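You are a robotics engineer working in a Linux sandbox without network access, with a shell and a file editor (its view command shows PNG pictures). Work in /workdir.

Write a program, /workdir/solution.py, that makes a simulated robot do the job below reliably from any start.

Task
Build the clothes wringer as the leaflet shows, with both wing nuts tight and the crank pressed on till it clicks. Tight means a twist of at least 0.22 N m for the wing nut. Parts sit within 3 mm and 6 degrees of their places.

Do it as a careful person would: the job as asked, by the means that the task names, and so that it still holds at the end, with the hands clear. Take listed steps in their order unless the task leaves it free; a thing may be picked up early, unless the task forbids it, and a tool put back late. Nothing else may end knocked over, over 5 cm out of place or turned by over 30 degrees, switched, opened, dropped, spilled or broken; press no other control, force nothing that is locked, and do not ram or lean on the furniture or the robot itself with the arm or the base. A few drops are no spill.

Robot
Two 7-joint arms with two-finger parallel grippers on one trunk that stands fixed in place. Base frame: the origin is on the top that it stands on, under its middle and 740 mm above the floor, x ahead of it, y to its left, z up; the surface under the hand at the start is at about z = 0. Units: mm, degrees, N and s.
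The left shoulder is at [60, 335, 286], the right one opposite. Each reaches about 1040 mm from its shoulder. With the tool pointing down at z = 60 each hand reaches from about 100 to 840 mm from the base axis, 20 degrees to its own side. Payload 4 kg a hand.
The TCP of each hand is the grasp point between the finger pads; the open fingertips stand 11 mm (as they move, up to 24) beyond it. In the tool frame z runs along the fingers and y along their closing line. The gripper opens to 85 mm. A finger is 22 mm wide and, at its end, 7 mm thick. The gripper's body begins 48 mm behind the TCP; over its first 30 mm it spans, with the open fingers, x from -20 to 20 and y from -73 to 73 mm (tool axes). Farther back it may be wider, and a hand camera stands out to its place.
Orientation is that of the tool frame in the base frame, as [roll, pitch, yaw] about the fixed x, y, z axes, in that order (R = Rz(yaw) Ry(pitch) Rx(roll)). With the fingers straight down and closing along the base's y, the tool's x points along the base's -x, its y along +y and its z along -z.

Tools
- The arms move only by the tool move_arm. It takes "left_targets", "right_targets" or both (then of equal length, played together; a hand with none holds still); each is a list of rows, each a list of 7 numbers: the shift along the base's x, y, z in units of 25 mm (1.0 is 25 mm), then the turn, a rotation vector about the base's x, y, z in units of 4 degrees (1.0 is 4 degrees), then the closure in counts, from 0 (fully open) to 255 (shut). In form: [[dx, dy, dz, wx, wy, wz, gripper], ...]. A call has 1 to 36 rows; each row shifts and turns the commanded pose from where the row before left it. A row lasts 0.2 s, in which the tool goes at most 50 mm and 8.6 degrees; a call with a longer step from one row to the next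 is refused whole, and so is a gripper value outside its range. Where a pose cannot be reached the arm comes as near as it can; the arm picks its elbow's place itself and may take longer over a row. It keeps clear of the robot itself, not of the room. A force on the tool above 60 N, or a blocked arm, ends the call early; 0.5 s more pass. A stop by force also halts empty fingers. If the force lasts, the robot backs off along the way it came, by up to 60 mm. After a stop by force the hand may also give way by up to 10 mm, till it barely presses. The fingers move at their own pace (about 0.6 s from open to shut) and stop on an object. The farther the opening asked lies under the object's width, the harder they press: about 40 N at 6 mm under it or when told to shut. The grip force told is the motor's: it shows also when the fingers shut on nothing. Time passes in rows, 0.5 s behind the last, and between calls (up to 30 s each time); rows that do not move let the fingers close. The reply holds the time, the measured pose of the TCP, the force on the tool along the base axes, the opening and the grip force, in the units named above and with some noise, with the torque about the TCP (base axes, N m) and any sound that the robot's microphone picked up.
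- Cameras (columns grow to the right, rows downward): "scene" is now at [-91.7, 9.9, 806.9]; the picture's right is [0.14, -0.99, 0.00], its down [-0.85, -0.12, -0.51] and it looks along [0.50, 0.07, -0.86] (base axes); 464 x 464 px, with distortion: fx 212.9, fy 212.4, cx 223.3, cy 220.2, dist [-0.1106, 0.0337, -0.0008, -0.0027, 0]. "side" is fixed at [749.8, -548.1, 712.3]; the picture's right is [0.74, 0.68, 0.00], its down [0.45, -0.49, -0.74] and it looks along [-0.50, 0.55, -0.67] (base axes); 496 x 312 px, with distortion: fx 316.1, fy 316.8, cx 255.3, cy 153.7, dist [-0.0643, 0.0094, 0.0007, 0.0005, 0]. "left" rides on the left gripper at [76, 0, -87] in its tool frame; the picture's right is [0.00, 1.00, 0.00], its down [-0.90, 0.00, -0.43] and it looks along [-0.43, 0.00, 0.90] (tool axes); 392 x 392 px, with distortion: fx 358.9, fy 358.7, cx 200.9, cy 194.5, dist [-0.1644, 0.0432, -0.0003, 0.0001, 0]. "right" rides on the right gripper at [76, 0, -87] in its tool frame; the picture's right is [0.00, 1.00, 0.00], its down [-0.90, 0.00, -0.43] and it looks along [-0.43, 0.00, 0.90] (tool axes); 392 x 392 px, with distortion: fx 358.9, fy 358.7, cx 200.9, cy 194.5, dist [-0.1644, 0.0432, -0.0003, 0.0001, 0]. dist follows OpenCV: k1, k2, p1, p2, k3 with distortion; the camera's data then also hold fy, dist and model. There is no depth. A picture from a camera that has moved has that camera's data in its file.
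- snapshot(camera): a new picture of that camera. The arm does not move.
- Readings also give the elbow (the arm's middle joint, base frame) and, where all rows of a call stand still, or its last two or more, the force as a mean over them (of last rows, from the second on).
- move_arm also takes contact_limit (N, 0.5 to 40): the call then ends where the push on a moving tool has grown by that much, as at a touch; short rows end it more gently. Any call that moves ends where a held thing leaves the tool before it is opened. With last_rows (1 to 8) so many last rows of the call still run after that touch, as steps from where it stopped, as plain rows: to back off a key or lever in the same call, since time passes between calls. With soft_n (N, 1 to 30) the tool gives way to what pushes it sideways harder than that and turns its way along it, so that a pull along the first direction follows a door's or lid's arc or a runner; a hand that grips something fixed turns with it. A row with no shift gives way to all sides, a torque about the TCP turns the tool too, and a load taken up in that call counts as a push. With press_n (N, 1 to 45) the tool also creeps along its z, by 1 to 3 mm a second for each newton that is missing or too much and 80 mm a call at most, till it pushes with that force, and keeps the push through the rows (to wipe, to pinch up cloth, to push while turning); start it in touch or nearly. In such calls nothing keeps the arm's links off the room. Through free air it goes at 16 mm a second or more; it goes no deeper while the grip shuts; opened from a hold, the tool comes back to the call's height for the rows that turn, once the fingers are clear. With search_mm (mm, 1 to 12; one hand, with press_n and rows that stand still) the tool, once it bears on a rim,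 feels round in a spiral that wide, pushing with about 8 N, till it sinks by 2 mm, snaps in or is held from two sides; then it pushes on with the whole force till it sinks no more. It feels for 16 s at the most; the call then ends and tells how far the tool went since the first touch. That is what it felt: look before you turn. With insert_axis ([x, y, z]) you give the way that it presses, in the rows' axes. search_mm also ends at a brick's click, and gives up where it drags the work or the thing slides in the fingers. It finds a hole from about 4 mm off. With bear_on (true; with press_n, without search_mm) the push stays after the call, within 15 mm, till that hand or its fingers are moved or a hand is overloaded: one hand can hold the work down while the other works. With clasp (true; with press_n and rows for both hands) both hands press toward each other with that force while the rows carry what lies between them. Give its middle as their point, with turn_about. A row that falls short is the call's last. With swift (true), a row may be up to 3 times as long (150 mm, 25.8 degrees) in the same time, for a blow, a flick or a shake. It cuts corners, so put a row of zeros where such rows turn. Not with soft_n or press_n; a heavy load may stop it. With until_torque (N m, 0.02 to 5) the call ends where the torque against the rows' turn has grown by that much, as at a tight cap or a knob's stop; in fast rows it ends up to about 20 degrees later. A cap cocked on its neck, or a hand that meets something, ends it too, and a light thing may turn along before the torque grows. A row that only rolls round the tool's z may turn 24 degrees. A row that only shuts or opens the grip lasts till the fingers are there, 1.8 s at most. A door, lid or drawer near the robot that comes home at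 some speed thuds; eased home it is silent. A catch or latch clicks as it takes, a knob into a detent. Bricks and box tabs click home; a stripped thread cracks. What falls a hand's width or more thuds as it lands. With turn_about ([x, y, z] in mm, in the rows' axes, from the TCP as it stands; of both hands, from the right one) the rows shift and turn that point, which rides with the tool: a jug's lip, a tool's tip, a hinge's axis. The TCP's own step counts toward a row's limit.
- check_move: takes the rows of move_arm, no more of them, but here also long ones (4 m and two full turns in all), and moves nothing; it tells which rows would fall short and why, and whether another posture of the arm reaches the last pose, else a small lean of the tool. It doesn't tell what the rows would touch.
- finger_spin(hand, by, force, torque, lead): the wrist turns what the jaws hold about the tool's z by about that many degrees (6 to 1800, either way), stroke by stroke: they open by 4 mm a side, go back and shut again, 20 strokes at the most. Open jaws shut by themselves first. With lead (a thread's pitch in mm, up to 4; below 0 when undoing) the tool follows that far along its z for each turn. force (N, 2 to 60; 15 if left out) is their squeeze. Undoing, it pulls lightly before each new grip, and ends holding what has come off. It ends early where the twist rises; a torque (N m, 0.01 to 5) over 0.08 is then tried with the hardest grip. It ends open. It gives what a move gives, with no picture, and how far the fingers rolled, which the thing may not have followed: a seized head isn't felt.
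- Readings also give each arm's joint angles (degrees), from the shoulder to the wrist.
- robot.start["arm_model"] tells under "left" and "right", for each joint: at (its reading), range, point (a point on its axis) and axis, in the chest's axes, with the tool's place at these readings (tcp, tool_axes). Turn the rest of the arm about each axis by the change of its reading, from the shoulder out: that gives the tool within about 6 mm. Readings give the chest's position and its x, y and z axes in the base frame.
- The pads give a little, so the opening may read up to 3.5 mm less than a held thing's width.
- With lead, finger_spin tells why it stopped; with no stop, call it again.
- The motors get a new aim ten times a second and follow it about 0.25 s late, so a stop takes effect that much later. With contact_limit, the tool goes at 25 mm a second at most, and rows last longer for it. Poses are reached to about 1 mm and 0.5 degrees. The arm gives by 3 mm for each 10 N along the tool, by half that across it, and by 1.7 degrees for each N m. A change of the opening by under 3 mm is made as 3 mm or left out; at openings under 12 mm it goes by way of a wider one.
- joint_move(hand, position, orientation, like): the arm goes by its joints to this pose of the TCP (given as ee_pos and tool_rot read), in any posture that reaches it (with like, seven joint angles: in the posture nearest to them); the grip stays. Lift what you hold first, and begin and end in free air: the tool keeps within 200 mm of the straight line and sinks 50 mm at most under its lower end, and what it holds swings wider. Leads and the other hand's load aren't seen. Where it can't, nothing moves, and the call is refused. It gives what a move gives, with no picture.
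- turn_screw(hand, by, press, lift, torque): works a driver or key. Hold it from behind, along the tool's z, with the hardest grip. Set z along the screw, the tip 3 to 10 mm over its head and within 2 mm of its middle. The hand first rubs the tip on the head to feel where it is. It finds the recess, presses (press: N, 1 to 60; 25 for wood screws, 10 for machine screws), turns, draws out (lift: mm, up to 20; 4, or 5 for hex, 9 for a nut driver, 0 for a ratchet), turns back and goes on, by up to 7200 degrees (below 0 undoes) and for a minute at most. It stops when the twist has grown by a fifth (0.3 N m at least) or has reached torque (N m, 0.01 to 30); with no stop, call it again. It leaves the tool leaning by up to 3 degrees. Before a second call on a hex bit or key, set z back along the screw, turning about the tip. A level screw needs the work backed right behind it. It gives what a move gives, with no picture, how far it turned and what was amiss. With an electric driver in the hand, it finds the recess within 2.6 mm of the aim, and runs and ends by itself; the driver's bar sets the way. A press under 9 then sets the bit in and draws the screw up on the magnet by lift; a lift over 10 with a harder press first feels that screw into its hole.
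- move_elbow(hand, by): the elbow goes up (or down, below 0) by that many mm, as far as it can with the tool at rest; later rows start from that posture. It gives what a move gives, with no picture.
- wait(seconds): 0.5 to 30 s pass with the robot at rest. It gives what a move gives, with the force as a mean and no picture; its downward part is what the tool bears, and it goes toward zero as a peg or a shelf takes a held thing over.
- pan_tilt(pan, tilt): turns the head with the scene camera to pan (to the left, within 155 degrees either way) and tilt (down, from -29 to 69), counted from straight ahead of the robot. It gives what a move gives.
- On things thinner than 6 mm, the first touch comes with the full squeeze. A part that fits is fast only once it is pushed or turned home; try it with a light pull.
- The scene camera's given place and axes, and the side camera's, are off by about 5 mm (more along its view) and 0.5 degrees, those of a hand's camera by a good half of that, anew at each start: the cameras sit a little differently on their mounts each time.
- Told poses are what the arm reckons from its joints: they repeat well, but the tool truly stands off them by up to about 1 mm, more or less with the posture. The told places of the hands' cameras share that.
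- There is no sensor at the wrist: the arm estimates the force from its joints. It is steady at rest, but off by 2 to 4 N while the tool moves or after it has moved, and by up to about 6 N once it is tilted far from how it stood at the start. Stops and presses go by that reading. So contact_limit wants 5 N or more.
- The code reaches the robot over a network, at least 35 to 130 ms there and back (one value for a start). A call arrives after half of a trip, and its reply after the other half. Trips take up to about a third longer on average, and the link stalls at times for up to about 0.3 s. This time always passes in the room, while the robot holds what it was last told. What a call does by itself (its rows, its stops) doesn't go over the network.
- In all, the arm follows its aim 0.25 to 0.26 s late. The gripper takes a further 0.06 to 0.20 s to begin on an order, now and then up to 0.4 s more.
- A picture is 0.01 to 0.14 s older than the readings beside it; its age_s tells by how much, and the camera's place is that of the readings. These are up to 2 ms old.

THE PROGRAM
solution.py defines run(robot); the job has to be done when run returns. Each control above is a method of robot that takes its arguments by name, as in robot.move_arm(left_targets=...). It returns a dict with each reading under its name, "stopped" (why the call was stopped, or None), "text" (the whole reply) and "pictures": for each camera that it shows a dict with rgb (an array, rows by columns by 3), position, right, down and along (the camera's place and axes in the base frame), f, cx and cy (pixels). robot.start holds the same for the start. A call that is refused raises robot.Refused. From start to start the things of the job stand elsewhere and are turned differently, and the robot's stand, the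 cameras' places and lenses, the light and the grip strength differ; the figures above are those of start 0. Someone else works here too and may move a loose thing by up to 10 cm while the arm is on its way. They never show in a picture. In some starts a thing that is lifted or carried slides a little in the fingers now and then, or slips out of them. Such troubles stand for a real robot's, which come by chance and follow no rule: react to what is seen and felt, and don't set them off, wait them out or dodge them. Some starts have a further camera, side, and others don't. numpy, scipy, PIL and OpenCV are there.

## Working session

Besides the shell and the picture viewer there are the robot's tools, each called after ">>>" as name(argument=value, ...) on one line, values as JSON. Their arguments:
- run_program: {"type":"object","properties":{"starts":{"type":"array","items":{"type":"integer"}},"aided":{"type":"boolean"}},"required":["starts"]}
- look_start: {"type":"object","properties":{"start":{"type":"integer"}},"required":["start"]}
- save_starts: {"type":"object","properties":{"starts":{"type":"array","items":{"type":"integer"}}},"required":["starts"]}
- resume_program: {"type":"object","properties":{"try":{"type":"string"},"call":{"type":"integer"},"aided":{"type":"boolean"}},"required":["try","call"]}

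Start 0 reads:
time: 0.0
left_ee_pos: [429.9, 162.9, 343.7]
left_tool_rot: [180.0, 0.0, -180.0]
left_contact_force: [0.1, 0.1, 0.1]
left_torque: [-0.05, 0.01, 0.0]
left_opening: 85.3
left_grip_force: 0.1
left_joint angles: [-1.7, 16.1, -34.9, 83.9, 9.2, 82.9, 146.8]
left_elbow: [173.0, 339.9, 691.1]
right_ee_pos: [361.1, -107.5, 360.1]
right_tool_rot: [180.0, 0.1, 179.9]
right_contact_force: [-0.3, -0.1, 0.0]
right_torque: [0.02, -0.04, 0.0]
right_opening: 85.3
right_grip_force: 0.0
right_joint angles: [16.5, 9.8, -24.0, 86.9, 4.1, 84.2, 139.2]
right_elbow: [128.0, -315.7, 701.1]
chest position: [0.2, 0.1, 285.8]
chest axes: [[1.0, -0.0004, 0.0], [0.0004, 1.0, 0.0], [0.0, 0.0, 1.0]]
head pan, tilt: [8.2, 59.5]
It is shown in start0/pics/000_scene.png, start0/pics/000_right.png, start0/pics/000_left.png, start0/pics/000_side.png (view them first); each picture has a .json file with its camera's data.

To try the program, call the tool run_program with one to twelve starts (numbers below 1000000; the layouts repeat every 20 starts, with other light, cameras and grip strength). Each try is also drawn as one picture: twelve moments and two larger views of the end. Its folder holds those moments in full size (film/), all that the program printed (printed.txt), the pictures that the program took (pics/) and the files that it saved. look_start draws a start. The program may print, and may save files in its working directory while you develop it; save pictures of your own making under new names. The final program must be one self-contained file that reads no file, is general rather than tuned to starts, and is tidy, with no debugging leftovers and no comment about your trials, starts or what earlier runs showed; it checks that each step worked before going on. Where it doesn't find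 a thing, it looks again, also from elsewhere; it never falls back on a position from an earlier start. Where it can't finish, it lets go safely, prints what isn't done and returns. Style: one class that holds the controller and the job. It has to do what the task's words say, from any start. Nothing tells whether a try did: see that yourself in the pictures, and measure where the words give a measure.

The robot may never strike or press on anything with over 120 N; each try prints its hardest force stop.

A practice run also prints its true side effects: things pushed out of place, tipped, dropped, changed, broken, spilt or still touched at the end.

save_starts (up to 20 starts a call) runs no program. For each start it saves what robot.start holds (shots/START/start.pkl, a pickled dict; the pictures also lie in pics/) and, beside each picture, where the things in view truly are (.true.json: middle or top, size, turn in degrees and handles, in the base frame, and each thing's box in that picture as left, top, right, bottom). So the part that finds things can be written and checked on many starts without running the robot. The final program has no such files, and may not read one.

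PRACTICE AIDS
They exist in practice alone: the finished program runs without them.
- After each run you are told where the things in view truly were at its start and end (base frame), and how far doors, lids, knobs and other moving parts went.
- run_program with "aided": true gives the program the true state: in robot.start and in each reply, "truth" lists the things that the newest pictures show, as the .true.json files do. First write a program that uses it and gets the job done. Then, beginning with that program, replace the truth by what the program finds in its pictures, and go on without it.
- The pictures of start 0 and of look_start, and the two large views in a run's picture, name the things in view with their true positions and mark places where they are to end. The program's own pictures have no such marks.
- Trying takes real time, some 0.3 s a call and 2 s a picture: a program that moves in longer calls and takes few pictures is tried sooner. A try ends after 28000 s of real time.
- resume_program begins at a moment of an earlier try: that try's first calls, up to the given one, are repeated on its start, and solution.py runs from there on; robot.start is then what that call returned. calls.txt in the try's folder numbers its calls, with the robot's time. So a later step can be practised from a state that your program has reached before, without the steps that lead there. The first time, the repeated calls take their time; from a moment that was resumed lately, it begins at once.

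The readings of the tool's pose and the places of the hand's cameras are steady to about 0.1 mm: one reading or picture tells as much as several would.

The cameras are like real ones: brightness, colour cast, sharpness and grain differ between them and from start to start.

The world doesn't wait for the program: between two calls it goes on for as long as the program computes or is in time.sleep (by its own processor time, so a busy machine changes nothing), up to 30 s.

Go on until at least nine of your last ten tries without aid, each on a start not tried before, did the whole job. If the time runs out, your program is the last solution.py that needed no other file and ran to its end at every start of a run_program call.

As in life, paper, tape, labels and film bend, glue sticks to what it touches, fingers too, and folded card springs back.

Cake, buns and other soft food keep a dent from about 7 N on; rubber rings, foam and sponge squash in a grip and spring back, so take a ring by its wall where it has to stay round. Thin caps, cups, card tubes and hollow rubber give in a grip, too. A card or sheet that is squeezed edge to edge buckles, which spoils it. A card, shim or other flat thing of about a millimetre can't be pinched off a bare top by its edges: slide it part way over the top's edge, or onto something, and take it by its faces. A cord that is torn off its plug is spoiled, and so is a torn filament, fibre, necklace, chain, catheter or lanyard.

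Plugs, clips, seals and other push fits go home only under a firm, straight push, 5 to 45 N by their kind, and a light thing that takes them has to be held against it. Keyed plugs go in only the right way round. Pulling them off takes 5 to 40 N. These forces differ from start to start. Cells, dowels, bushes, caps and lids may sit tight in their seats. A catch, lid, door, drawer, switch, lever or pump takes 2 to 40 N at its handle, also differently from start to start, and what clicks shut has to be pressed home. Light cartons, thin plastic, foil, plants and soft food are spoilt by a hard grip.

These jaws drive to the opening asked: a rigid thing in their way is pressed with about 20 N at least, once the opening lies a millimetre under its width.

```bash
cd /workdir; ls -laR . | head -50; cat start0/pics/*.json | head -150; nproc; free -g; python3 -c "import numpy, scipy, cv2, PIL; print(numpy.__version__, scipy.__version__, cv2.__version__)"
```

```text
.:
total 16
drwxr-xr-x  4 agent agent 4096 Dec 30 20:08 .
drwxr-xr-x 22 root  root  4096 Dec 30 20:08 ..
drwxr-xr-x  2 agent agent 4096 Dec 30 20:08 pics
drwxr-xr-x  3 agent agent 4096 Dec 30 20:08 start0

./pics:
total 8
drwxr-xr-x 2 agent agent 4096 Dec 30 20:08 .
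drwxr-xr-x 4 agent agent 4096 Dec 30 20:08 ..

./start0:
total 12
drwxr-xr-x 3 agent agent 4096 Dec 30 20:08 .
drwxr-xr-x 4 agent agent 4096 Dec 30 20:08 ..
drwxr-xr-x 2 agent agent 4096 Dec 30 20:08 pics

./start0/pics:
total 952
drwxr-xr-x 2 agent agent   4096 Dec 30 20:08 .
drwxr-xr-x 3 agent agent   4096 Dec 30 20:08 ..
-rw-r--r-- 1 agent agent    270 Jan  1  1970 000_left.json
-rw-r--r-- 1 agent agent 174647 Jan  1  1970 000_left.png
-rw-r--r-- 1 agent agent    271 Jan  1  1970 000_right.json
-rw-r--r-- 1 agent agent 186829 Jan  1  1970 000_right.png
-rw-r--r-- 1 agent agent    273 Jan  1  1970 000_scene.json
-rw-r--r-- 1 agent agent 341273 Jan  1  1970 000_scene.png
-rw-r--r-- 1 agent agent    273 Jan  1  1970 000_side.json
-rw-r--r-- 1 agent agent 239141 Jan  1  1970 000_side.png
{"position": [353.6, 163.3, 429.7], "right": [-0.0006, 1.0, 0.001], "down": [0.9032, 0.0001, 0.4293], "along": [0.4293, 0.0011, -0.9032], "f": 358.9, "cx": 200.9, "cy": 194.5, "fy": 358.7, "dist": [-0.1644, 0.0432, -0.0003, 0.0001, 0], "model": "radial", "age_s": 0.025}{"position": [285.1, -106.7, 447.6], "right": [0.0009, 1.0, 0.0005], "down": [0.9025, -0.001, 0.4306], "along": [0.4306, 0.0001, -0.9025], "f": 358.9, "cx": 200.9, "cy": 194.5, "fy": 358.7, "dist": [-0.1644, 0.0432, -0.0003, 0.0001, 0], "model": "radial", "age_s": 0.046}{"position": [-91.7, 9.9, 806.9], "right": [0.1422, -0.9898, 0.0], "down": [-0.8528, -0.1225, -0.5077], "along": [0.5025, 0.0722, -0.8615], "f": 212.9, "cx": 223.3, "cy": 220.2, "fy": 212.4, "dist": [-0.1106, 0.0337, -0.0008, -0.0027, 0], "model": "radial", "age_s": 0.053}{"position": [749.8, -548.1, 712.3], "right": [0.7354, 0.6776, 0.0], "down": [0.4529, -0.4915, -0.7439], "along": [-0.5041, 0.5471, -0.6683], "f": 316.1, "cx": 255.3, "cy": 153.7, "fy": 316.8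, "dist": [-0.0643, 0.0094, 0.0007, 0.0005, 0], "model": "radial", "age_s": 0.044}2
               total        used        free      shared  buff/cache   available
Mem:               3           0           3           0           0           3
Swap:              0           0           0
2.3.5 1.16.1 4.12.0
```

View /workdir/start0/pics/000_scene.png

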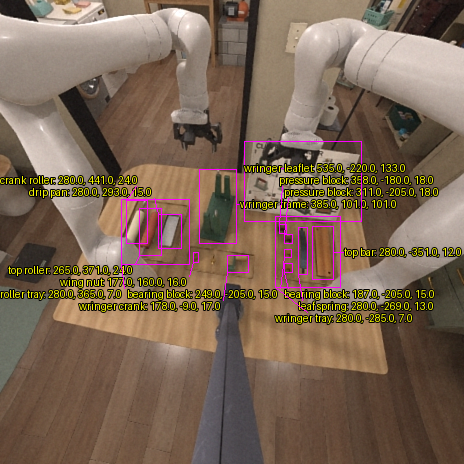

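View /workdir/start0/pics/000_right.png

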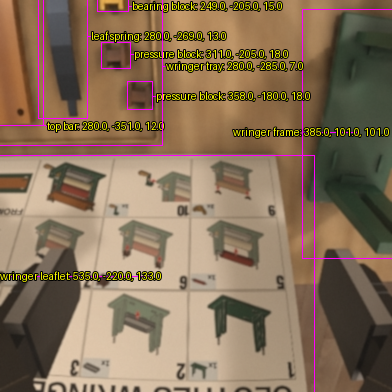

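View /workdir/start0/pics/000_left.png

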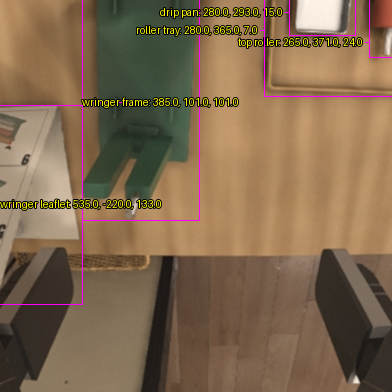

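View /workdir/start0/pics/000_side.png

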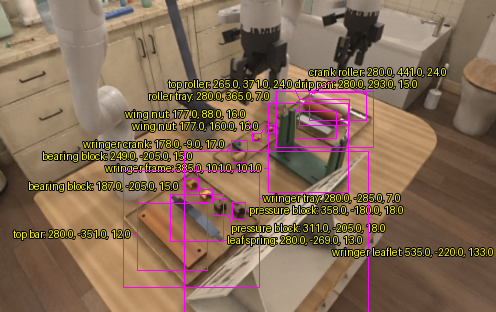

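>>> save_starts(starts=[0,1,2,3,4,5,6,7,8,9,10,11,12,13,14,15,16,17,18,19])

```text
shots/0: start.pkl, pics/000_scene.true.json, pics/000_right.true.json, pics/000_left.true.json, pics/000_side.true.json
shots/1: start.pkl, pics/000_scene.true.json, pics/000_right.true.json, pics/000_left.true.json, pics/000_side.true.json
shots/2: start.pkl, pics/000_scene.true.json, pics/000_right.true.json, pics/000_left.true.json, pics/000_side.true.json
shots/3: start.pkl, pics/000_scene.true.json, pics/000_right.true.json, pics/000_left.true.json, pics/000_side.true.json
shots/4: start.pkl, pics/000_scene.true.json, pics/000_right.true.json, pics/000_left.true.json, pics/000_side.true.json
shots/5: start.pkl, pics/000_scene.true.json, pics/000_right.true.json, pics/000_left.true.json, pics/000_side.true.json
shots/6: start.pkl, pics/000_scene.true.json, pics/000_right.true.json, pics/000_left.true.json, pics/000_side.true.json
shots/7: start.pkl, pics/000_scene.true.json, pics/000_right.true.json, pics/000_left.true.json, pics/000_side.true.json
shots/8: start.pkl, pics/000_scene.true.json, pics/000_right.true.json, pics/000_left.true.json, pics/000_side.true.json
shots/9: start.pkl, pics/000_scene.true.json, pics/000_right.true.json, pics/000_left.true.json, pics/000_side.true.json
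shots/10: start.pkl, pics/000_scene.true.json, pics/000_right.true.json, pics/000_left.true.json, pics/000_side.true.json
shots/11: start.pkl, pics/000_scene.true.json, pics/000_right.true.json, pics/000_left.true.json, pics/000_side.true.json
shots/12: start.pkl, pics/000_scene.true.json, pics/000_right.true.json, pics/000_left.true.json, pics/000_side.true.json
shots/13: start.pkl, pics/000_scene.true.json, pics/000_right.true.json, pics/000_left.true.json, pics/000_side.true.json
shots/14: start.pkl, pics/000_scene.true.json, pics/000_right.true.json, pics/000_left.true.json, pics/000_side.true.json
shots/15: start.pkl, pics/000_scene.true.json, pics/000_right.true.json, pics/000_left.true.json, pics/000_side.true.json
shots/16: start.pkl, pics/000_scene.true.json, pics/000_right.true.json, pics/000_left.true.json, pics/000_side.true.json
shots/17: start.pkl, pics/000_scene.true.json, pics/000_right.true.json, pics/000_left.true.json, pics/000_side.true.json
shots/18: start.pkl, pics/000_scene.true.json, pics/000_right.true.json, pics/000_left.true.json, pics/000_side.true.json
shots/19: start.pkl, pics/000_scene.true.json, pics/000_right.true.json, pics/000_left.true.json, pics/000_side.true.json
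```

>>> look_start(start=1)

```text
time: 0.0
left_ee_pos: [456.0, 295.9, 325.0]
left_tool_rot: [180.0, 0.1, -180.0]
left_contact_force: [0.0, 0.0, -0.1]
left_torque: [0.0, 0.0, -0.01]
left_opening: 85.3
left_grip_force: 0.1
left_joint angles: [-42.4, 26.9, -72.3, 87.8, 25.6, 84.0, 149.2]
left_elbow: [190.0, 462.0, 663.9]
right_ee_pos: [453.8, -73.3, 298.7]
right_tool_rot: [-180.0, 0.0, -180.0]
right_contact_force: [-0.1, 0.0, 0.1]
right_torque: [0.01, -0.01, 0.0]
right_opening: 85.3
right_grip_force: 0.1
right_joint angles: [20.7, 24.1, -18.9, 78.8, 7.7, 78.4, 140.3]
right_elbow: [221.0, -275.1, 671.0]
chest position: [-0.1, 0.1, 285.7]
chest axes: [[1.0, -0.0004, 0.0], [0.0004, 1.0, 0.0], [0.0, 0.0, 1.0]]
head pan, tilt: [9.5, 55.3]
pictures: runs/002_start1/pics/000_scene.png, runs/002_start1/pics/000_right.png, runs/002_start1/pics/000_left.png, runs/002_start1/pics/000_side.png
```

```bash
cd /workdir; ls shots/0 shots/0/pics; cat shots/0/pics/000_scene.true.json | python3 -m json.tool --compact; python3 -c "
import pickle
d=pickle.load(open('shots/0/start.pkl','rb'))
for k,v in d.items():
    if k=='pictures':
        for c,p in v.items(): print(c,{a:(b if a!='rgb' else b.shape) for a,b in p.items()})
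    else: print(k,repr(v))
"
```

```text
shots/0:
pics
start.pkl

shots/0/pics:
000_left.json
000_left.png
000_left.true.json
000_right.json
000_right.png
000_right.true.json
000_scene.json
000_scene.png
000_scene.true.json
000_side.json
000_side.png
000_side.true.json
{"time_s":0.0,"things":[{"name":"wringer frame","centre":[385.0,101.0,101.0],"size":[244.0,110.0,202.0],"yaw":-4.0,"tilt":0,"foot_top_z":[0.0,202.0],"box":[199,169,236,243]},{"name":"drip pan","centre":[280.0,293.0,15.0],"size":[150.0,58.0,22.0],"yaw":0.0,"tilt":0,"foot_top_z":[4.0,26.0],"box":[158,214,181,248]},{"name":"bearing block","centre":[187.0,-205.0,15.0],"size":[26.0,26.0,22.0],"yaw":-90.0,"tilt":0,"foot_top_z":[4.0,26.0],"box":[284,263,292,272]},{"name":"pressure block","centre":[311.0,-205.0,18.0],"size":[26.0,26.0,28.0],"yaw":-90.0,"tilt":0,"foot_top_z":[4.0,32.0],"box":[284,234,292,243]},{"name":"bearing block","centre":[249.0,-205.0,15.0],"size":[26.0,26.0,22.0],"yaw":-90.0,"tilt":0,"foot_top_z":[4.0,26.0],"box":[284,249,291,257]},{"name":"pressure block","centre":[358.0,-180.0,18.0],"size":[26.0,26.0,28.0],"yaw":85.0,"tilt":0,"foot_top_z":[4.0,32.0],"box":[279,224,286,233]},{"name":"crank roller","centre":[280.0,441.0,24.0],"size":[40.0,40.0,256.0],"yaw":-90.0,"tilt":90,"foot_top_z":[3.0,45.0],"box":[126,200,147,243]},{"name":"top roller","centre":[265.0,371.0,24.0],"size":[40.0,40.0,220.0],"yaw":-90.0,"tilt":90,"foot_top_z":[3.0,45.0],"box":[139,208,161,255]},{"name":"leaf spring","centre":[280.0,-269.0,13.0],"size":[212.0,26.0,17.0],"yaw":0.0,"tilt":0,"foot_top_z":[4.0,21.0],"box":[298,227,307,274]},{"name":"top bar","centre":[280.0,-351.0,12.0],"size":[220.0,58.0,16.0],"yaw":0.0,"tilt":0,"foot_top_z":[4.0,20.0],"box":[312,226,333,279]},{"name":"wing nut","centre":[177.0,160.0,16.0],"size":[40.0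,18.0,23.0],"yaw":0.0,"tilt":0,"foot_top_z":[4.0,27.0],"box":[193,252,198,262]},{"name":"wing nut","centre":[177.0,88.0,16.0],"size":[40.0,18.0,23.0],"yaw":0.0,"tilt":0,"foot_top_z":[4.0,27.0]},{"name":"wringer crank","centre":[178.0,-9.0,17.0],"size":[72.0,24.0,70.0],"yaw":0.0,"tilt":85,"foot_top_z":[-2.0,35.0],"box":[227,255,248,272]},{"name":"wringer leaflet","centre":[535.0,-220.0,133.0],"size":[420.0,193.0,265.0],"yaw":-90.0,"tilt":0,"foot_top_z":[0.0,265.0],"box":[244,141,361,221]},{"name":"wringer tray","centre":[280.0,-285.0,7.0],"size":[250.0,280.0,14.0],"yaw":-90.0,"tilt":0,"foot_top_z":[0.0,14.0],"box":[275,216,340,287]},{"name":"roller tray","centre":[280.0,365.0,7.0],"size":[250.0,280.0,14.0],"yaw":-90.0,"tilt":0,"foot_top_z":[0.0,14.0],"box":[121,199,189,264]}]}
stopped None
text 'time: 0.0\nleft_ee_pos: [429.9, 162.9, 343.7]\nleft_tool_rot: [180.0, 0.0, -180.0]\nleft_contact_force: [0.1, 0.1, 0.1]\nleft_torque: [-0.05, 0.01, 0.0]\nleft_opening: 85.3\nleft_grip_force: 0.1\nleft_joint angles: [-1.7, 16.1, -34.9, 83.9, 9.2, 82.9, 146.8]\nleft_elbow: [173.0, 339.9, 691.1]\nright_ee_pos: [361.1, -107.5, 360.1]\nright_tool_rot: [180.0, 0.1, 179.9]\nright_contact_force: [-0.3, -0.1, 0.0]\nright_torque: [0.02, -0.04, 0.0]\nright_opening: 85.3\nright_grip_force: 0.0\nright_joint angles: [16.5, 9.8, -24.0, 86.9, 4.1, 84.2, 139.2]\nright_elbow: [128.0, -315.7, 701.1]\nchest position: [0.2, 0.1, 285.8]\nchest axes: [[1.0, -0.0004, 0.0], [0.0004, 1.0, 0.0], [0.0, 0.0, 1.0]]\nhead pan, tilt: [8.2, 59.5]'
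time 0.0
left_ee_pos [429.9, 162.9, 343.7]
left_tool_rot [180.0, 0.0, -180.0]
left_contact_force [0.1, 0.1, 0.1]
left_torque [-0.05, 0.01, 0.0]
left_opening 85.3
left_grip_force 0.1
left_joint angles [-1.7, 16.1, -34.9, 83.9, 9.2, 82.9, 146.8]
left_elbow [173.0, 339.9, 691.1]
right_ee_pos [361.1, -107.5, 360.1]
right_tool_rot [180.0, 0.1, 179.9]
right_contact_force [-0.3, -0.1, 0.0]
right_torque [0.02, -0.04, 0.0]
right_opening 85.3
right_grip_force 0.0
right_joint angles [16.5, 9.8, -24.0, 86.9, 4.1, 84.2, 139.2]
right_elbow [128.0, -315.7, 701.1]
chest position [0.2, 0.1, 285.8]
chest axes [[1.0, -0.0004, 0.0], [0.0004, 1.0, 0.0], [0.0, 0.0, 1.0]]
head pan, tilt [8.2, 59.5]
scene {'position': array([-91.7,   9.9, 806.9]), 'right': array([ 0.1422, -0.9898,  0.    ]), 'down': array([-0.8528, -0.1225, -0.5077]), 'along': array([ 0.5025,  0.0722, -0.8615]), 'f': 212.9, 'cx': 223.3, 'cy': 220.2, 'fy': 212.4, 'dist': array([-0.1106,  0.0337, -0.0008, -0.0027,  0.    ]), 'model': 'radial', 'age_s': 0.053, 'rgb': (464, 464, 3)}
right {'position': array([ 285.1, -106.7,  447.6]), 'right': array([9.e-04, 1.e+00, 5.e-04]), 'down': array([ 0.9025, -0.001 ,  0.4306]), 'along': array([ 4.306e-01,  1.000e-04, -9.025e-01]), 'f': 358.9, 'cx': 200.9, 'cy': 194.5, 'fy': 358.7, 'dist': array([-1.644e-01,  4.320e-02, -3.000e-04,  1.000e-04,  0.000e+00]), 'model': 'radial', 'age_s': 0.046, 'rgb': (392, 392, 3)}
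left {'position': array([353.6, 163.3, 429.7]), 'right': array([-6.e-04,  1.e+00,  1.e-03]), 'down': array([9.032e-01, 1.000e-04, 4.293e-01]), 'along': array([ 0.4293,  0.0011, -0.9032]), 'f': 358.9, 'cx': 200.9, 'cy': 194.5, 'fy': 358.7, 'dist': array([-1.644e-01,  4.320e-02, -3.000e-04,  1.000e-04,  0.000e+00]), 'model': 'radial', 'age_s': 0.025, 'rgb': (392, 392, 3)}
side {'position': array([ 749.8, -548.1,  712.3]), 'right': array([0.7354, 0.6776, 0.    ]), 'down': array([ 0.4529, -0.4915, -0.7439]), 'along': array([-0.5041,  0.5471, -0.6683]), 'f': 316.1, 'cx': 255.3, 'cy': 153.7, 'fy': 316.8, 'dist': array([-0.0643,  0.0094,  0.0007,  0.0005,  0.    ]), 'model': 'radial', 'age_s': 0.044, 'rgb': (312, 496, 3)}
arm_model {'left': {'at': [-1.68, 16.06, -34.86, 83.93, 9.16, 82.87, 146.75], 'range': [[-175.0, 175.0], [-126.0, 126.0], [-175.0, 175.0], [2.0, 145.0], [-175.0, 175.0], [-117.0, 117.0], [-175.0, 175.0]], 'point': [[60.0, 330.0, -128.3], [59.8, 335.4, 0.0], [117.8, 343.5, 202.2], [172.6, 339.8, 405.4], [342.2, 221.1, 380.6], [430.0, 163.3, 367.4], [429.9, 163.1, 200.0]], 'axis': [[0.0, 0.0, -1.0], [-0.0294, 0.9996, 0.0], [0.2765, 0.0081, 0.961], [0.525, 0.8363, -0.1581], [0.8297, -0.5443, -0.124], [0.5485, 0.8362, -0.0001], [0.0, -0.0002, -1.0]], 'slides': [False, False, False, False, False, False, False], 'tcp': [429.9, 163.1, 57.9], 'tool_axes': [[-1.0, 0.0003, 0.0], [0.0003, 1.0, -0.0002], [0.0, -0.0002, -1.0]]}, 'right': {'at': [16.55, 9.8, -24.04, 86.86, 4.07, 84.18, 139.2], 'range': [[-175.0, 175.0], [-126.0, 126.0], [-175.0, 175.0], [2.0, 145.0], [-175.0, 175.0], [-117.0, 117.0], [-175.0, 175.0]], 'point': [[60.0, -330.0, -128.3], [61.5, -335.2, 0.0], [97.7, -331.1, 207.3], [127.9, -316.0, 415.1], [281.0, -176.0, 394.5], [360.8, -107.2, 383.7], [360.9,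 -107.2, 216.3]], 'axis': [[0.0, 0.0, 1.0], [-0.2848, 0.9586, 0.0], [-0.1631, -0.0485, -0.9854], [-0.6449, 0.7611, 0.0693], [-0.7544, -0.6485, 0.1012], [-0.652, 0.7582, -0.0013], [-0.0011, 0.0008, 1.0]], 'slides': [False, False, False, False, False, False, False], 'tcp': [361.0, -107.3, 74.2], 'tool_axes': [[-1.0, 0.0019, -0.0011], [0.0019, 1.0, -0.0008], [0.0011, -0.0008, -1.0]]}}
```

View /workdir/runs/002_start1/pics/000_scene.png

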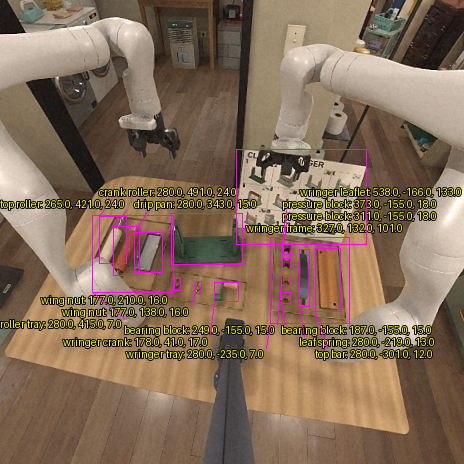

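```bash
cd /workdir; cat > tab.py <<'E'
import json,glob,pickle
for s in range(20):
    th={}
    for f in sorted(glob.glob(f'shots/{s}/pics/*.true.json')):
        for t in json.load(open(f))['things']:
            th[(t['name'],tuple(t['centre']))]=t
    d=pickle.load(open(f'shots/{s}/start.pkl','rb'))
    print('==',s,list(d['pictures']),d['head pan, tilt'],d['left_ee_pos'],d['right_ee_pos'],d['chest position'],[ (c,p['rgb'].shape[:2],p['f']) for c,p in d['pictures'].items()])
    print('; '.join(f"{k[0].replace('wringer ','')} {[int(x) for x in k[1]]} y{int(t['yaw'])} t{t['tilt']}" for k,t in sorted(th.items())))
E
python3 tab.py
```

```text
== 0 ['scene', 'right', 'left', 'side'] [8.2, 59.5] [429.9, 162.9, 343.7] [361.1, -107.5, 360.1] [0.2, 0.1, 285.8] [('scene', (464, 464), 212.9), ('right', (392, 392), 358.9), ('left', (392, 392), 358.9), ('side', (312, 496), 316.1)]
bearing block [187, -205, 15] y-90 t0; bearing block [249, -205, 15] y-90 t0; crank roller [280, 441, 24] y-90 t90; drip pan [280, 293, 15] y0 t0; leaf spring [280, -269, 13] y0 t0; pressure block [311, -205, 18] y-90 t0; pressure block [358, -180, 18] y85 t0; roller tray [280, 365, 7] y-90 t0; top bar [280, -351, 12] y0 t0; top roller [265, 371, 24] y-90 t90; wing nut [177, 88, 16] y0 t0; wing nut [177, 160, 16] y0 t0; crank [178, -9, 17] y0 t85; frame [385, 101, 101] y-4 t0; leaflet [535, -220, 133] y-90 t0; tray [280, -285, 7] y-90 t0
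== 1 ['scene', 'right', 'left', 'side'] [9.5, 55.3] [456.0, 295.9, 325.0] [453.8, -73.3, 298.7] [-0.1, 0.1, 285.7] [('scene', (464, 464), 244.8), ('right', (392, 392), 358.9), ('left', (392, 392), 358.9), ('side', (312, 496), 370.5)]
bearing block [187, -155, 15] y-90 t0; bearing block [249, -155, 15] y-90 t0; crank roller [280, 491, 24] y-90 t90; drip pan [280, 343, 15] y0 t0; leaf spring [280, -219, 13] y0 t0; pressure block [311, -155, 18] y-90 t0; pressure block [373, -155, 18] y-90 t0; roller tray [280, 415, 7] y-90 t0; top bar [280, -301, 12] y0 t0; top roller [265, 421, 24] y-90 t90; wing nut [177, 138, 16] y0 t0; wing nut [177, 210, 16] y0 t0; crank [178, 41, 17] y0 t85; frame [327, 132, 101] y101 t0; leaflet [538, -166, 133] y-91 t0; tray [280, -235, 7] y-90 t0
== 2 ['scene', 'right', 'left', 'side'] [3.1, 61.3] [434.0, 151.3, 308.5] [430.2, -162.2, 283.8] [0.0, -0.0, 285.7] [('scene', (464, 464), 250.3), ('right', (392, 392), 358.9), ('left', (392, 392), 358.9), ('side', (312, 496), 367.0)]
bearing block [237, -205, 15] y-90 t0; bearing block [299, -205, 15] y-90 t0; crank roller [330, 441, 24] y-90 t90; crank tray [235, 58, 8] y-92 t0; drip pan [330, 293, 15] y0 t0; leaf spring [330, -269, 13] y0 t0; pressure block [361, -205, 18] y-90 t0; pressure block [440, -225, 18] y-166 t0; top bar [330, -351, 12] y0 t0; top roller [315, 371, 24] y-90 t90; wing nut [236, 86, 16] y-2 t0; wing nut [238, 158, 16] y-2 t0; crank [234, -11, 17] y-2 t85; frame [393, 77, 101] y-78 t0; leaflet [590, -223, 133] y-91 t0; tray [330, -285, 7] y-90 t0
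== 3 ['scene', 'right', 'left', 'side'] [3.2, 58.3] [407.9, 212.1, 354.9] [432.7, -156.5, 362.8] [-0.0, -0.1, 285.6] [('scene', (464, 464), 216.6), ('right', (392, 392), 358.9), ('left', (392, 392), 358.9), ('side', (312, 496), 403.2)]
bearing block [187, -205, 15] y-90 t0; bearing block [249, -205, 15] y-90 t0; crank roller [280, 441, 24] y-90 t90; drip pan [280, 293, 15] y0 t0; leaf spring [280, -269, 13] y0 t0; pressure block [317, -191, 18] y-95 t0; pressure block [373, -205, 18] y-90 t0; roller tray [280, 365, 7] y-90 t0; top bar [280, -351, 12] y0 t0; top roller [265, 371, 24] y-90 t90; wing nut [156, 70, 13] y175 t90; wing nut [197, 155, 16] y-3 t0; crank [188, -14, 17] y-4 t85; frame [343, 42, 101] y-97 t0; leaflet [535, -220, 133] y-90 t0; tray [280, -285, 7] y-90 t0
== 4 ['scene', 'right', 'left', 'side'] [-5.9, 61.5] [542.1, 29.1, 319.2] [484.0, -546.4, 310.6] [0.1, 0.1, 285.8] [('scene', (464, 464), 243.2), ('right', (392, 392), 358.9), ('left', (392, 392), 358.9), ('side', (312, 496), 379.2)]
bearing block [187, -305, 15] y-90 t0; bearing block [249, -305, 15] y-90 t0; crank roller [280, 341, 24] y-90 t90; drip pan [280, 193, 15] y0 t0; leaf spring [280, -369, 13] y0 t0; pressure block [299, -320, 18] y2 t0; pressure block [352, -318, 18] y-114 t0; top bar [280, -451, 12] y0 t0; top roller [265, 271, 24] y-90 t90; wing nut [203, 44, 16] y-2 t0; wing nut [222, -27, 13] y126 t90; crank [197, -125, 17] y-3 t85; frame [343, -82, 101] y-96 t0; leaflet [545, -289, 133] y-90 t0; tray [280, -385, 7] y-90 t0
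== 5 ['scene', 'right', 'left', 'side'] [10.7, 63.5] [444.1, 312.0, 316.5] [455.8, -61.2, 362.6] [-0.1, 0.0, 285.9] [('scene', (464, 464), 265.3), ('right', (392, 392), 358.9), ('left', (392, 392), 358.9), ('side', (312, 496), 309.9)]
bearing block [187, -155, 15] y-90 t0; bearing block [249, -155, 15] y-90 t0; crank roller [280, 491, 24] y-90 t90; drip pan [280, 343, 15] y0 t0; leaf spring [280, -219, 13] y0 t0; pressure block [294, -150, 18] y51 t0; pressure block [346, -172, 18] y-55 t0; roller tray [280, 415, 7] y-90 t0; top bar [280, -301, 12] y0 t0; top roller [265, 421, 24] y-90 t90; wing nut [186, 200, 16] y2 t0; wing nut [200, 141, 13] y-74 t90; crank [193, 31, 17] y2 t85; frame [349, 118, 101] y-92 t0; leaflet [545, -155, 133] y-90 t0; tray [280, -235, 7] y-90 t0
== 6 ['scene', 'right', 'left', 'side'] [11.7, 67.1] [433.3, 154.2, 347.2] [497.6, -218.0, 303.5] [-0.1, 0.2, 285.8] [('scene', (464, 464), 211.2), ('right', (392, 392), 358.9), ('left', (392, 392), 358.9), ('side', (312, 496), 403.2)]
bearing block [187, -205, 15] y-90 t0; bearing block [249, -205, 15] y-90 t0; crank roller [280, 441, 24] y-90 t90; drip pan [280, 293, 15] y0 t0; leaf spring [280, -269, 13] y0 t0; pressure block [311, -205, 18] y-90 t0; pressure block [391, -182, 18] y16 t0; roller tray [280, 365, 7] y-90 t0; top bar [280, -351, 12] y0 t0; top roller [265, 371, 24] y-90 t90; wing nut [177, 160, 16] y0 t0; wing nut [195, 50, 13] y173 t90; crank [178, -9, 17] y0 t85; frame [327, 52, 101] y-85 t0; leaflet [538, -219, 133] y-92 t0; tray [280, -285, 7] y-90 t0
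== 7 ['scene', 'right', 'left', 'side'] [-5.7, 49.4] [436.5, 145.3, 350.7] [477.8, -258.5, 338.3] [-0.0, -0.1, 285.7] [('scene', (464, 464), 209.2), ('right', (392, 392), 358.9), ('left', (392, 392), 358.9), ('side', (312, 496), 403.2)]
bearing block [237, -255, 15] y-90 t0; bearing block [299, -255, 15] y-90 t0; crank roller [330, 391, 24] y-90 t90; drip pan [330, 243, 15] y0 t0; leaf spring [330, -319, 13] y0 t0; pressure block [351, -234, 18] y29 t0; pressure block [446, -270, 18] y-142 t0; roller tray [330, 315, 7] y-90 t0; top bar [330, -401, 12] y0 t0; top roller [315, 321, 24] y-90 t90; wing nut [227, 38, 16] y0 t0; wing nut [227, 110, 16] y0 t0; crank [228, -59, 17] y0 t85; frame [371, 28, 101] y-85 t0; leaflet [585, -270, 133] y-90 t0; tray [330, -335, 7] y-90 t0
== 8 ['scene', 'right', 'left', 'side'] [-3.1, 68.8] [455.0, 66.5, 380.3] [464.6, -374.3, 272.8] [0.1, 0.1, 285.8] [('scene', (464, 464), 221.7), ('right', (392, 392), 358.9), ('left', (392, 392), 358.9), ('side', (312, 496), 403.2)]
bearing block [187, -255, 15] y-90 t0; bearing block [249, -255, 15] y-90 t0; crank roller [280, 391, 24] y-90 t90; drip pan [280, 243, 15] y0 t0; leaf spring [280, -319, 13] y0 t0; pressure block [311, -255, 18] y-90 t0; pressure block [394, -270, 18] y87 t0; top bar [280, -401, 12] y0 t0; top roller [265, 321, 24] y-90 t90; wing nut [177, 38, 16] y0 t0; wing nut [177, 110, 16] y0 t0; crank [178, -59, 17] y0 t85; frame [331, -4, 101] y-82 t0; leaflet [537, -287, 133] y-91 t0; tray [280, -335, 7] y-90 t0
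== 9 ['scene', 'right', 'left', 'side'] [-6.7, 62.3] [457.8, 37.7, 381.5] [478.2, -416.9, 331.9] [-0.1, -0.0, 285.8] [('scene', (464, 464), 225.8), ('right', (392, 392), 358.9), ('left', (392, 392), 358.9), ('side', (312, 496), 393.2)]
bearing block [187, -305, 15] y-90 t0; bearing block [249, -305, 15] y-90 t0; crank roller [280, 341, 24] y-90 t90; drip pan [280, 193, 15] y0 t0; leaf spring [280, -369, 13] y0 t0; pressure block [320, -296, 18] y89 t0; pressure block [391, -325, 18] y-2 t0; top bar [280, -451, 12] y0 t0; top roller [265, 271, 24] y-90 t90; wing nut [144, -47, 13] y177 t90; wing nut [177, 60, 16] y0 t0; crank [178, -109, 17] y0 t85; frame [319, -60, 101] y-80 t0; leaflet [541, -304, 133] y-91 t0; tray [280, -385, 7] y-90 t0
== 10 ['scene', 'right', 'left', 'side'] [-9.7, 62.9] [459.7, -5.2, 381.3] [424.8, -339.0, 302.5] [-0.0, -0.1, 285.8] [('scene', (464, 464), 205.0), ('right', (392, 392), 358.9), ('left', (392, 392), 358.9), ('side', (312, 496), 403.2)]
bearing block [190, -311, 15] y-90 t0; bearing block [252, -311, 15] y-90 t0; crank roller [280, 341, 24] y-90 t90; drip pan [280, 193, 15] y0 t0; leaf spring [282, -376, 13] y0 t0; pressure block [314, -312, 18] y-90 t0; pressure block [390, -333, 18] y14 t0; top bar [282, -458, 12] y0 t0; top roller [265, 271, 24] y-90 t90; wing nut [147, -32, 13] y178 t90; wing nut [181, 47, 16] y1 t0; crank [185, -122, 17] y1 t85; frame [324, -6, 101] y-89 t0; leaflet [535, -320, 133] y-90 t0; tray [282, -392, 7] y-90 t0
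== 11 ['scene', 'right', 'left', 'side'] [-8.6, 61.8] [459.3, 20.6, 363.9] [377.1, -391.1, 330.4] [-0.0, -0.2, 285.7] [('scene', (464, 464), 215.7), ('right', (392, 392), 358.9), ('left', (392, 392), 358.9), ('side', (312, 496), 403.2)]
bearing block [187, -305, 15] y-90 t0; bearing block [249, -305, 15] y-90 t0; crank roller [280, 341, 24] y-90 t90; drip pan [280, 193, 15] y0 t0; leaf spring [280, -369, 13] y0 t0; pressure block [311, -305, 18] y-90 t0; pressure block [399, -318, 18] y98 t0; top bar [280, -451, 12] y0 t0; top roller [265, 271, 24] y-90 t90; wing nut [177, 60, 16] y0 t0; wing nut [207, -34, 13] y-73 t90; crank [178, -109, 17] y0 t85; frame [336, -50, 101] y-90 t0; leaflet [538, -347, 133] y-90 t0; tray [280, -385, 7] y-90 t0
== 12 ['scene', 'right', 'left', 'side'] [2.0, 64.9] [397.3, 230.6, 287.5] [358.8, -111.1, 378.0] [-0.2, 0.0, 285.7] [('scene', (464, 464), 241.2), ('right', (392, 392), 358.9), ('left', (392, 392), 358.9), ('side', (312, 496), 304.3)]
bearing block [237, -205, 15] y-90 t0; bearing block [303, -186, 15] y-154 t0; crank roller [330, 441, 24] y-90 t90; crank tray [227, 60, 8] y-90 t0; drip pan [330, 293, 15] y0 t0; leaf spring [330, -269, 13] y0 t0; pressure block [361, -205, 18] y-90 t0; pressure block [423, -205, 18] y-90 t0; roller tray [330, 365, 7] y-90 t0; top bar [330, -351, 12] y0 t0; top roller [315, 371, 24] y-90 t90; wing nut [203, 85, 13] y-162 t90; wing nut [227, 160, 16] y0 t0; crank [228, -9, 17] y0 t85; frame [424, 120, 101] y-167 t0; leaflet [589, -205, 133] y-91 t0
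== 13 ['scene', 'right', 'left', 'side'] [12.0, 63.5] [402.2, 222.0, 298.8] [441.9, -124.2, 297.0] [0.2, 0.1, 285.9] [('scene', (464, 464), 215.1), ('right', (392, 392), 358.9), ('left', (392, 392), 358.9), ('side', (312, 496), 367.7)]
bearing block [237, -155, 15] y-90 t0; bearing block [299, -155, 15] y-90 t0; crank roller [330, 491, 24] y-90 t90; crank tray [240, 97, 8] y-92 t0; drip pan [330, 343, 15] y0 t0; leaf spring [330, -219, 13] y0 t0; pressure block [361, -155, 18] y-90 t0; pressure block [423, -155, 18] y-90 t0; top bar [330, -301, 12] y0 t0; top roller [315, 421, 24] y-90 t90; wing nut [244, 197, 16] y-2 t0; wing nut [267, 116, 13] y-145 t90; crank [238, 28, 17] y-3 t85; frame [397, 105, 101] y-100 t0; leaflet [586, -172, 133] y-89 t0; tray [330, -235, 7] y-90 t0
== 14 ['scene', 'right', 'left', 'side'] [0.5, 59.1] [445.9, 113.3, 286.7] [414.5, -199.2, 349.1] [-0.1, 0.0, 285.9] [('scene', (464, 464), 250.4), ('right', (392, 392), 358.9), ('left', (392, 392), 358.9), ('side', (312, 496), 369.4)]
bearing block [237, -255, 15] y-90 t0; bearing block [299, -255, 15] y-90 t0; crank roller [330, 391, 24] y-90 t90; crank tray [227, 10, 8] y-90 t0; drip pan [330, 243, 15] y0 t0; leaf spring [330, -319, 13] y0 t0; pressure block [361, -255, 18] y-90 t0; pressure block [450, -240, 18] y170 t0; roller tray [330, 315, 7] y-90 t0; top bar [330, -401, 12] y0 t0; top roller [315, 321, 24] y-90 t90; wing nut [227, 38, 16] y0 t0; wing nut [227, 110, 16] y0 t0; crank [228, -59, 17] y0 t85; frame [396, 21, 101] y-94 t0; leaflet [592, -283, 133] y-92 t0
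== 15 ['scene', 'right', 'left', 'side'] [1.9, 65.4] [439.8, 134.2, 343.5] [368.4, -275.8, 358.7] [-0.1, 0.1, 285.8] [('scene', (464, 464), 274.5), ('right', (392, 392), 358.9), ('left', (392, 392), 358.9), ('side', (312, 496), 403.2)]
bearing block [237, -255, 15] y-90 t0; bearing block [299, -255, 15] y-90 t0; crank roller [330, 391, 24] y-90 t90; drip pan [330, 243, 15] y0 t0; leaf spring [330, -319, 13] y0 t0; pressure block [361, -255, 18] y-90 t0; pressure block [436, -261, 18] y-57 t0; roller tray [330, 315, 7] y-90 t0; top bar [330, -401, 12] y0 t0; top roller [315, 321, 24] y-90 t90; wing nut [238, 107, 16] y1 t0; wing nut [261, 25, 13] y128 t90; crank [241, -62, 17] y0 t85; frame [389, 1, 101] y95 t0; leaflet [588, -284, 133] y-90 t0; tray [330, -335, 7] y-90 t0
== 16 ['scene', 'right', 'left', 'side'] [-6.9, 68.6] [542.8, 4.3, 324.4] [364.0, -281.6, 335.9] [-0.1, -0.0, 285.9] [('scene', (464, 464), 259.4), ('right', (392, 392), 358.9), ('left', (392, 392), 358.9), ('side', (312, 496), 335.3)]
bearing block [237, -305, 15] y-90 t0; bearing block [299, -305, 15] y-90 t0; crank roller [330, 341, 24] y-90 t90; crank tray [227, -40, 8] y-90 t0; drip pan [330, 193, 15] y0 t0; leaf spring [330, -369, 13] y0 t0; pressure block [361, -305, 18] y-90 t0; pressure block [405, -320, 18] y51 t0; top bar [330, -451, 12] y0 t0; top roller [315, 271, 24] y-90 t90; wing nut [165, -6, 9] y51 t90; wing nut [227, 60, 16] y0 t0; crank [228, -109, 17] y0 t85; frame [361, -64, 101] y-94 t0; leaflet [585, -320, 133] y-90 t0; tray [330, -385, 7] y-90 t0
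== 17 ['scene', 'right', 'left', 'side'] [-4.8, 60.1] [535.3, 94.2, 272.7] [353.8, -293.6, 340.1] [0.1, 0.2, 285.7] [('scene', (464, 464), 213.4), ('right', (392, 392), 358.9), ('left', (392, 392), 358.9), ('side', (312, 496), 307.2)]
bearing block [238, -304, 15] y-91 t0; bearing block [302, -323, 15] y23 t0; crank roller [330, 341, 24] y-90 t90; drip pan [330, 193, 15] y0 t0; leaf spring [331, -369, 13] y-1 t0; pressure block [362, -305, 18] y-91 t0; pressure block [406, -286, 18] y25 t0; roller tray [330, 265, 7] y-90 t0; top bar [330, -451, 12] y-1 t0; top roller [315, 271, 24] y-90 t90; wing nut [198, -14, 13] y-83 t90; wing nut [227, 60, 16] y0 t0; crank [228, -109, 17] y0 t85; frame [368, -40, 101] y-85 t0; leaflet [590, -307, 133] y-90 t0; tray [330, -385, 7] y-91 t0
== 18 ['scene', 'right', 'left', 'side'] [2.9, 50.7] [369.1, 73.3, 327.5] [407.1, -214.2, 295.7] [0.0, -0.0, 285.9] [('scene', (464, 464), 235.7), ('right', (392, 392), 358.9), ('left', (392, 392), 358.9), ('side', (312, 496), 403.2)]
bearing block [237, -255, 15] y-90 t0; bearing block [299, -255, 15] y-90 t0; crank roller [330, 391, 24] y-90 t90; crank tray [227, 10, 8] y-90 t0; drip pan [330, 243, 15] y0 t0; leaf spring [330, -319, 13] y0 t0; pressure block [361, -255, 18] y-90 t0; pressure block [439, -241, 18] y70 t0; top bar [330, -401, 12] y0 t0; top roller [315, 321, 24] y-90 t90; wing nut [210, 21, 13] y-136 t90; wing nut [227, 110, 16] y0 t0; crank [228, -59, 17] y0 t85; frame [378, 22, 101] y-87 t0; leaflet [585, -270, 133] y-90 t0; tray [330, -335, 7] y-90 t0
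== 19 ['scene', 'right', 'left', 'side'] [0.6, 50.8] [438.9, 135.7, 334.7] [459.1, -290.9, 325.3] [0.0, 0.0, 285.9] [('scene', (464, 464), 237.1), ('right', (392, 392), 358.9), ('left', (392, 392), 358.9), ('side', (312, 496), 329.6)]
bearing block [237, -255, 15] y-90 t0; bearing block [295, -231, 15] y83 t0; crank roller [330, 391, 24] y-90 t90; drip pan [330, 243, 15] y0 t0; leaf spring [330, -319, 13] y0 t0; pressure block [361, -255, 18] y-90 t0; pressure block [423, -255, 18] y-90 t0; roller tray [330, 315, 7] y-90 t0; top bar [330, -401, 12] y0 t0; top roller [315, 321, 24] y-90 t90; wing nut [227, 110, 16] y0 t0; wing nut [258, 17, 13] y90 t90; crank [228, -59, 17] y0 t85; frame [388, -16, 101] y-102 t0; leaflet [585, -270, 133] y-90 t0; tray [330, -335, 7] y-90 t0
```

```bash
cd /workdir; python3 -c "
from PIL import Image
import numpy as np
for g in range(2):
    W=Image.new('RGB',(4*464,3*464))
    for i in range(10):
        im=Image.open(f'shots/{g*10+i}/pics/000_scene.png')
        W.paste(im,((i%4)*464,(i//4)*464))
    W.save(f'/tmp/m{g}.png')
"
```

```text
(no output)
```

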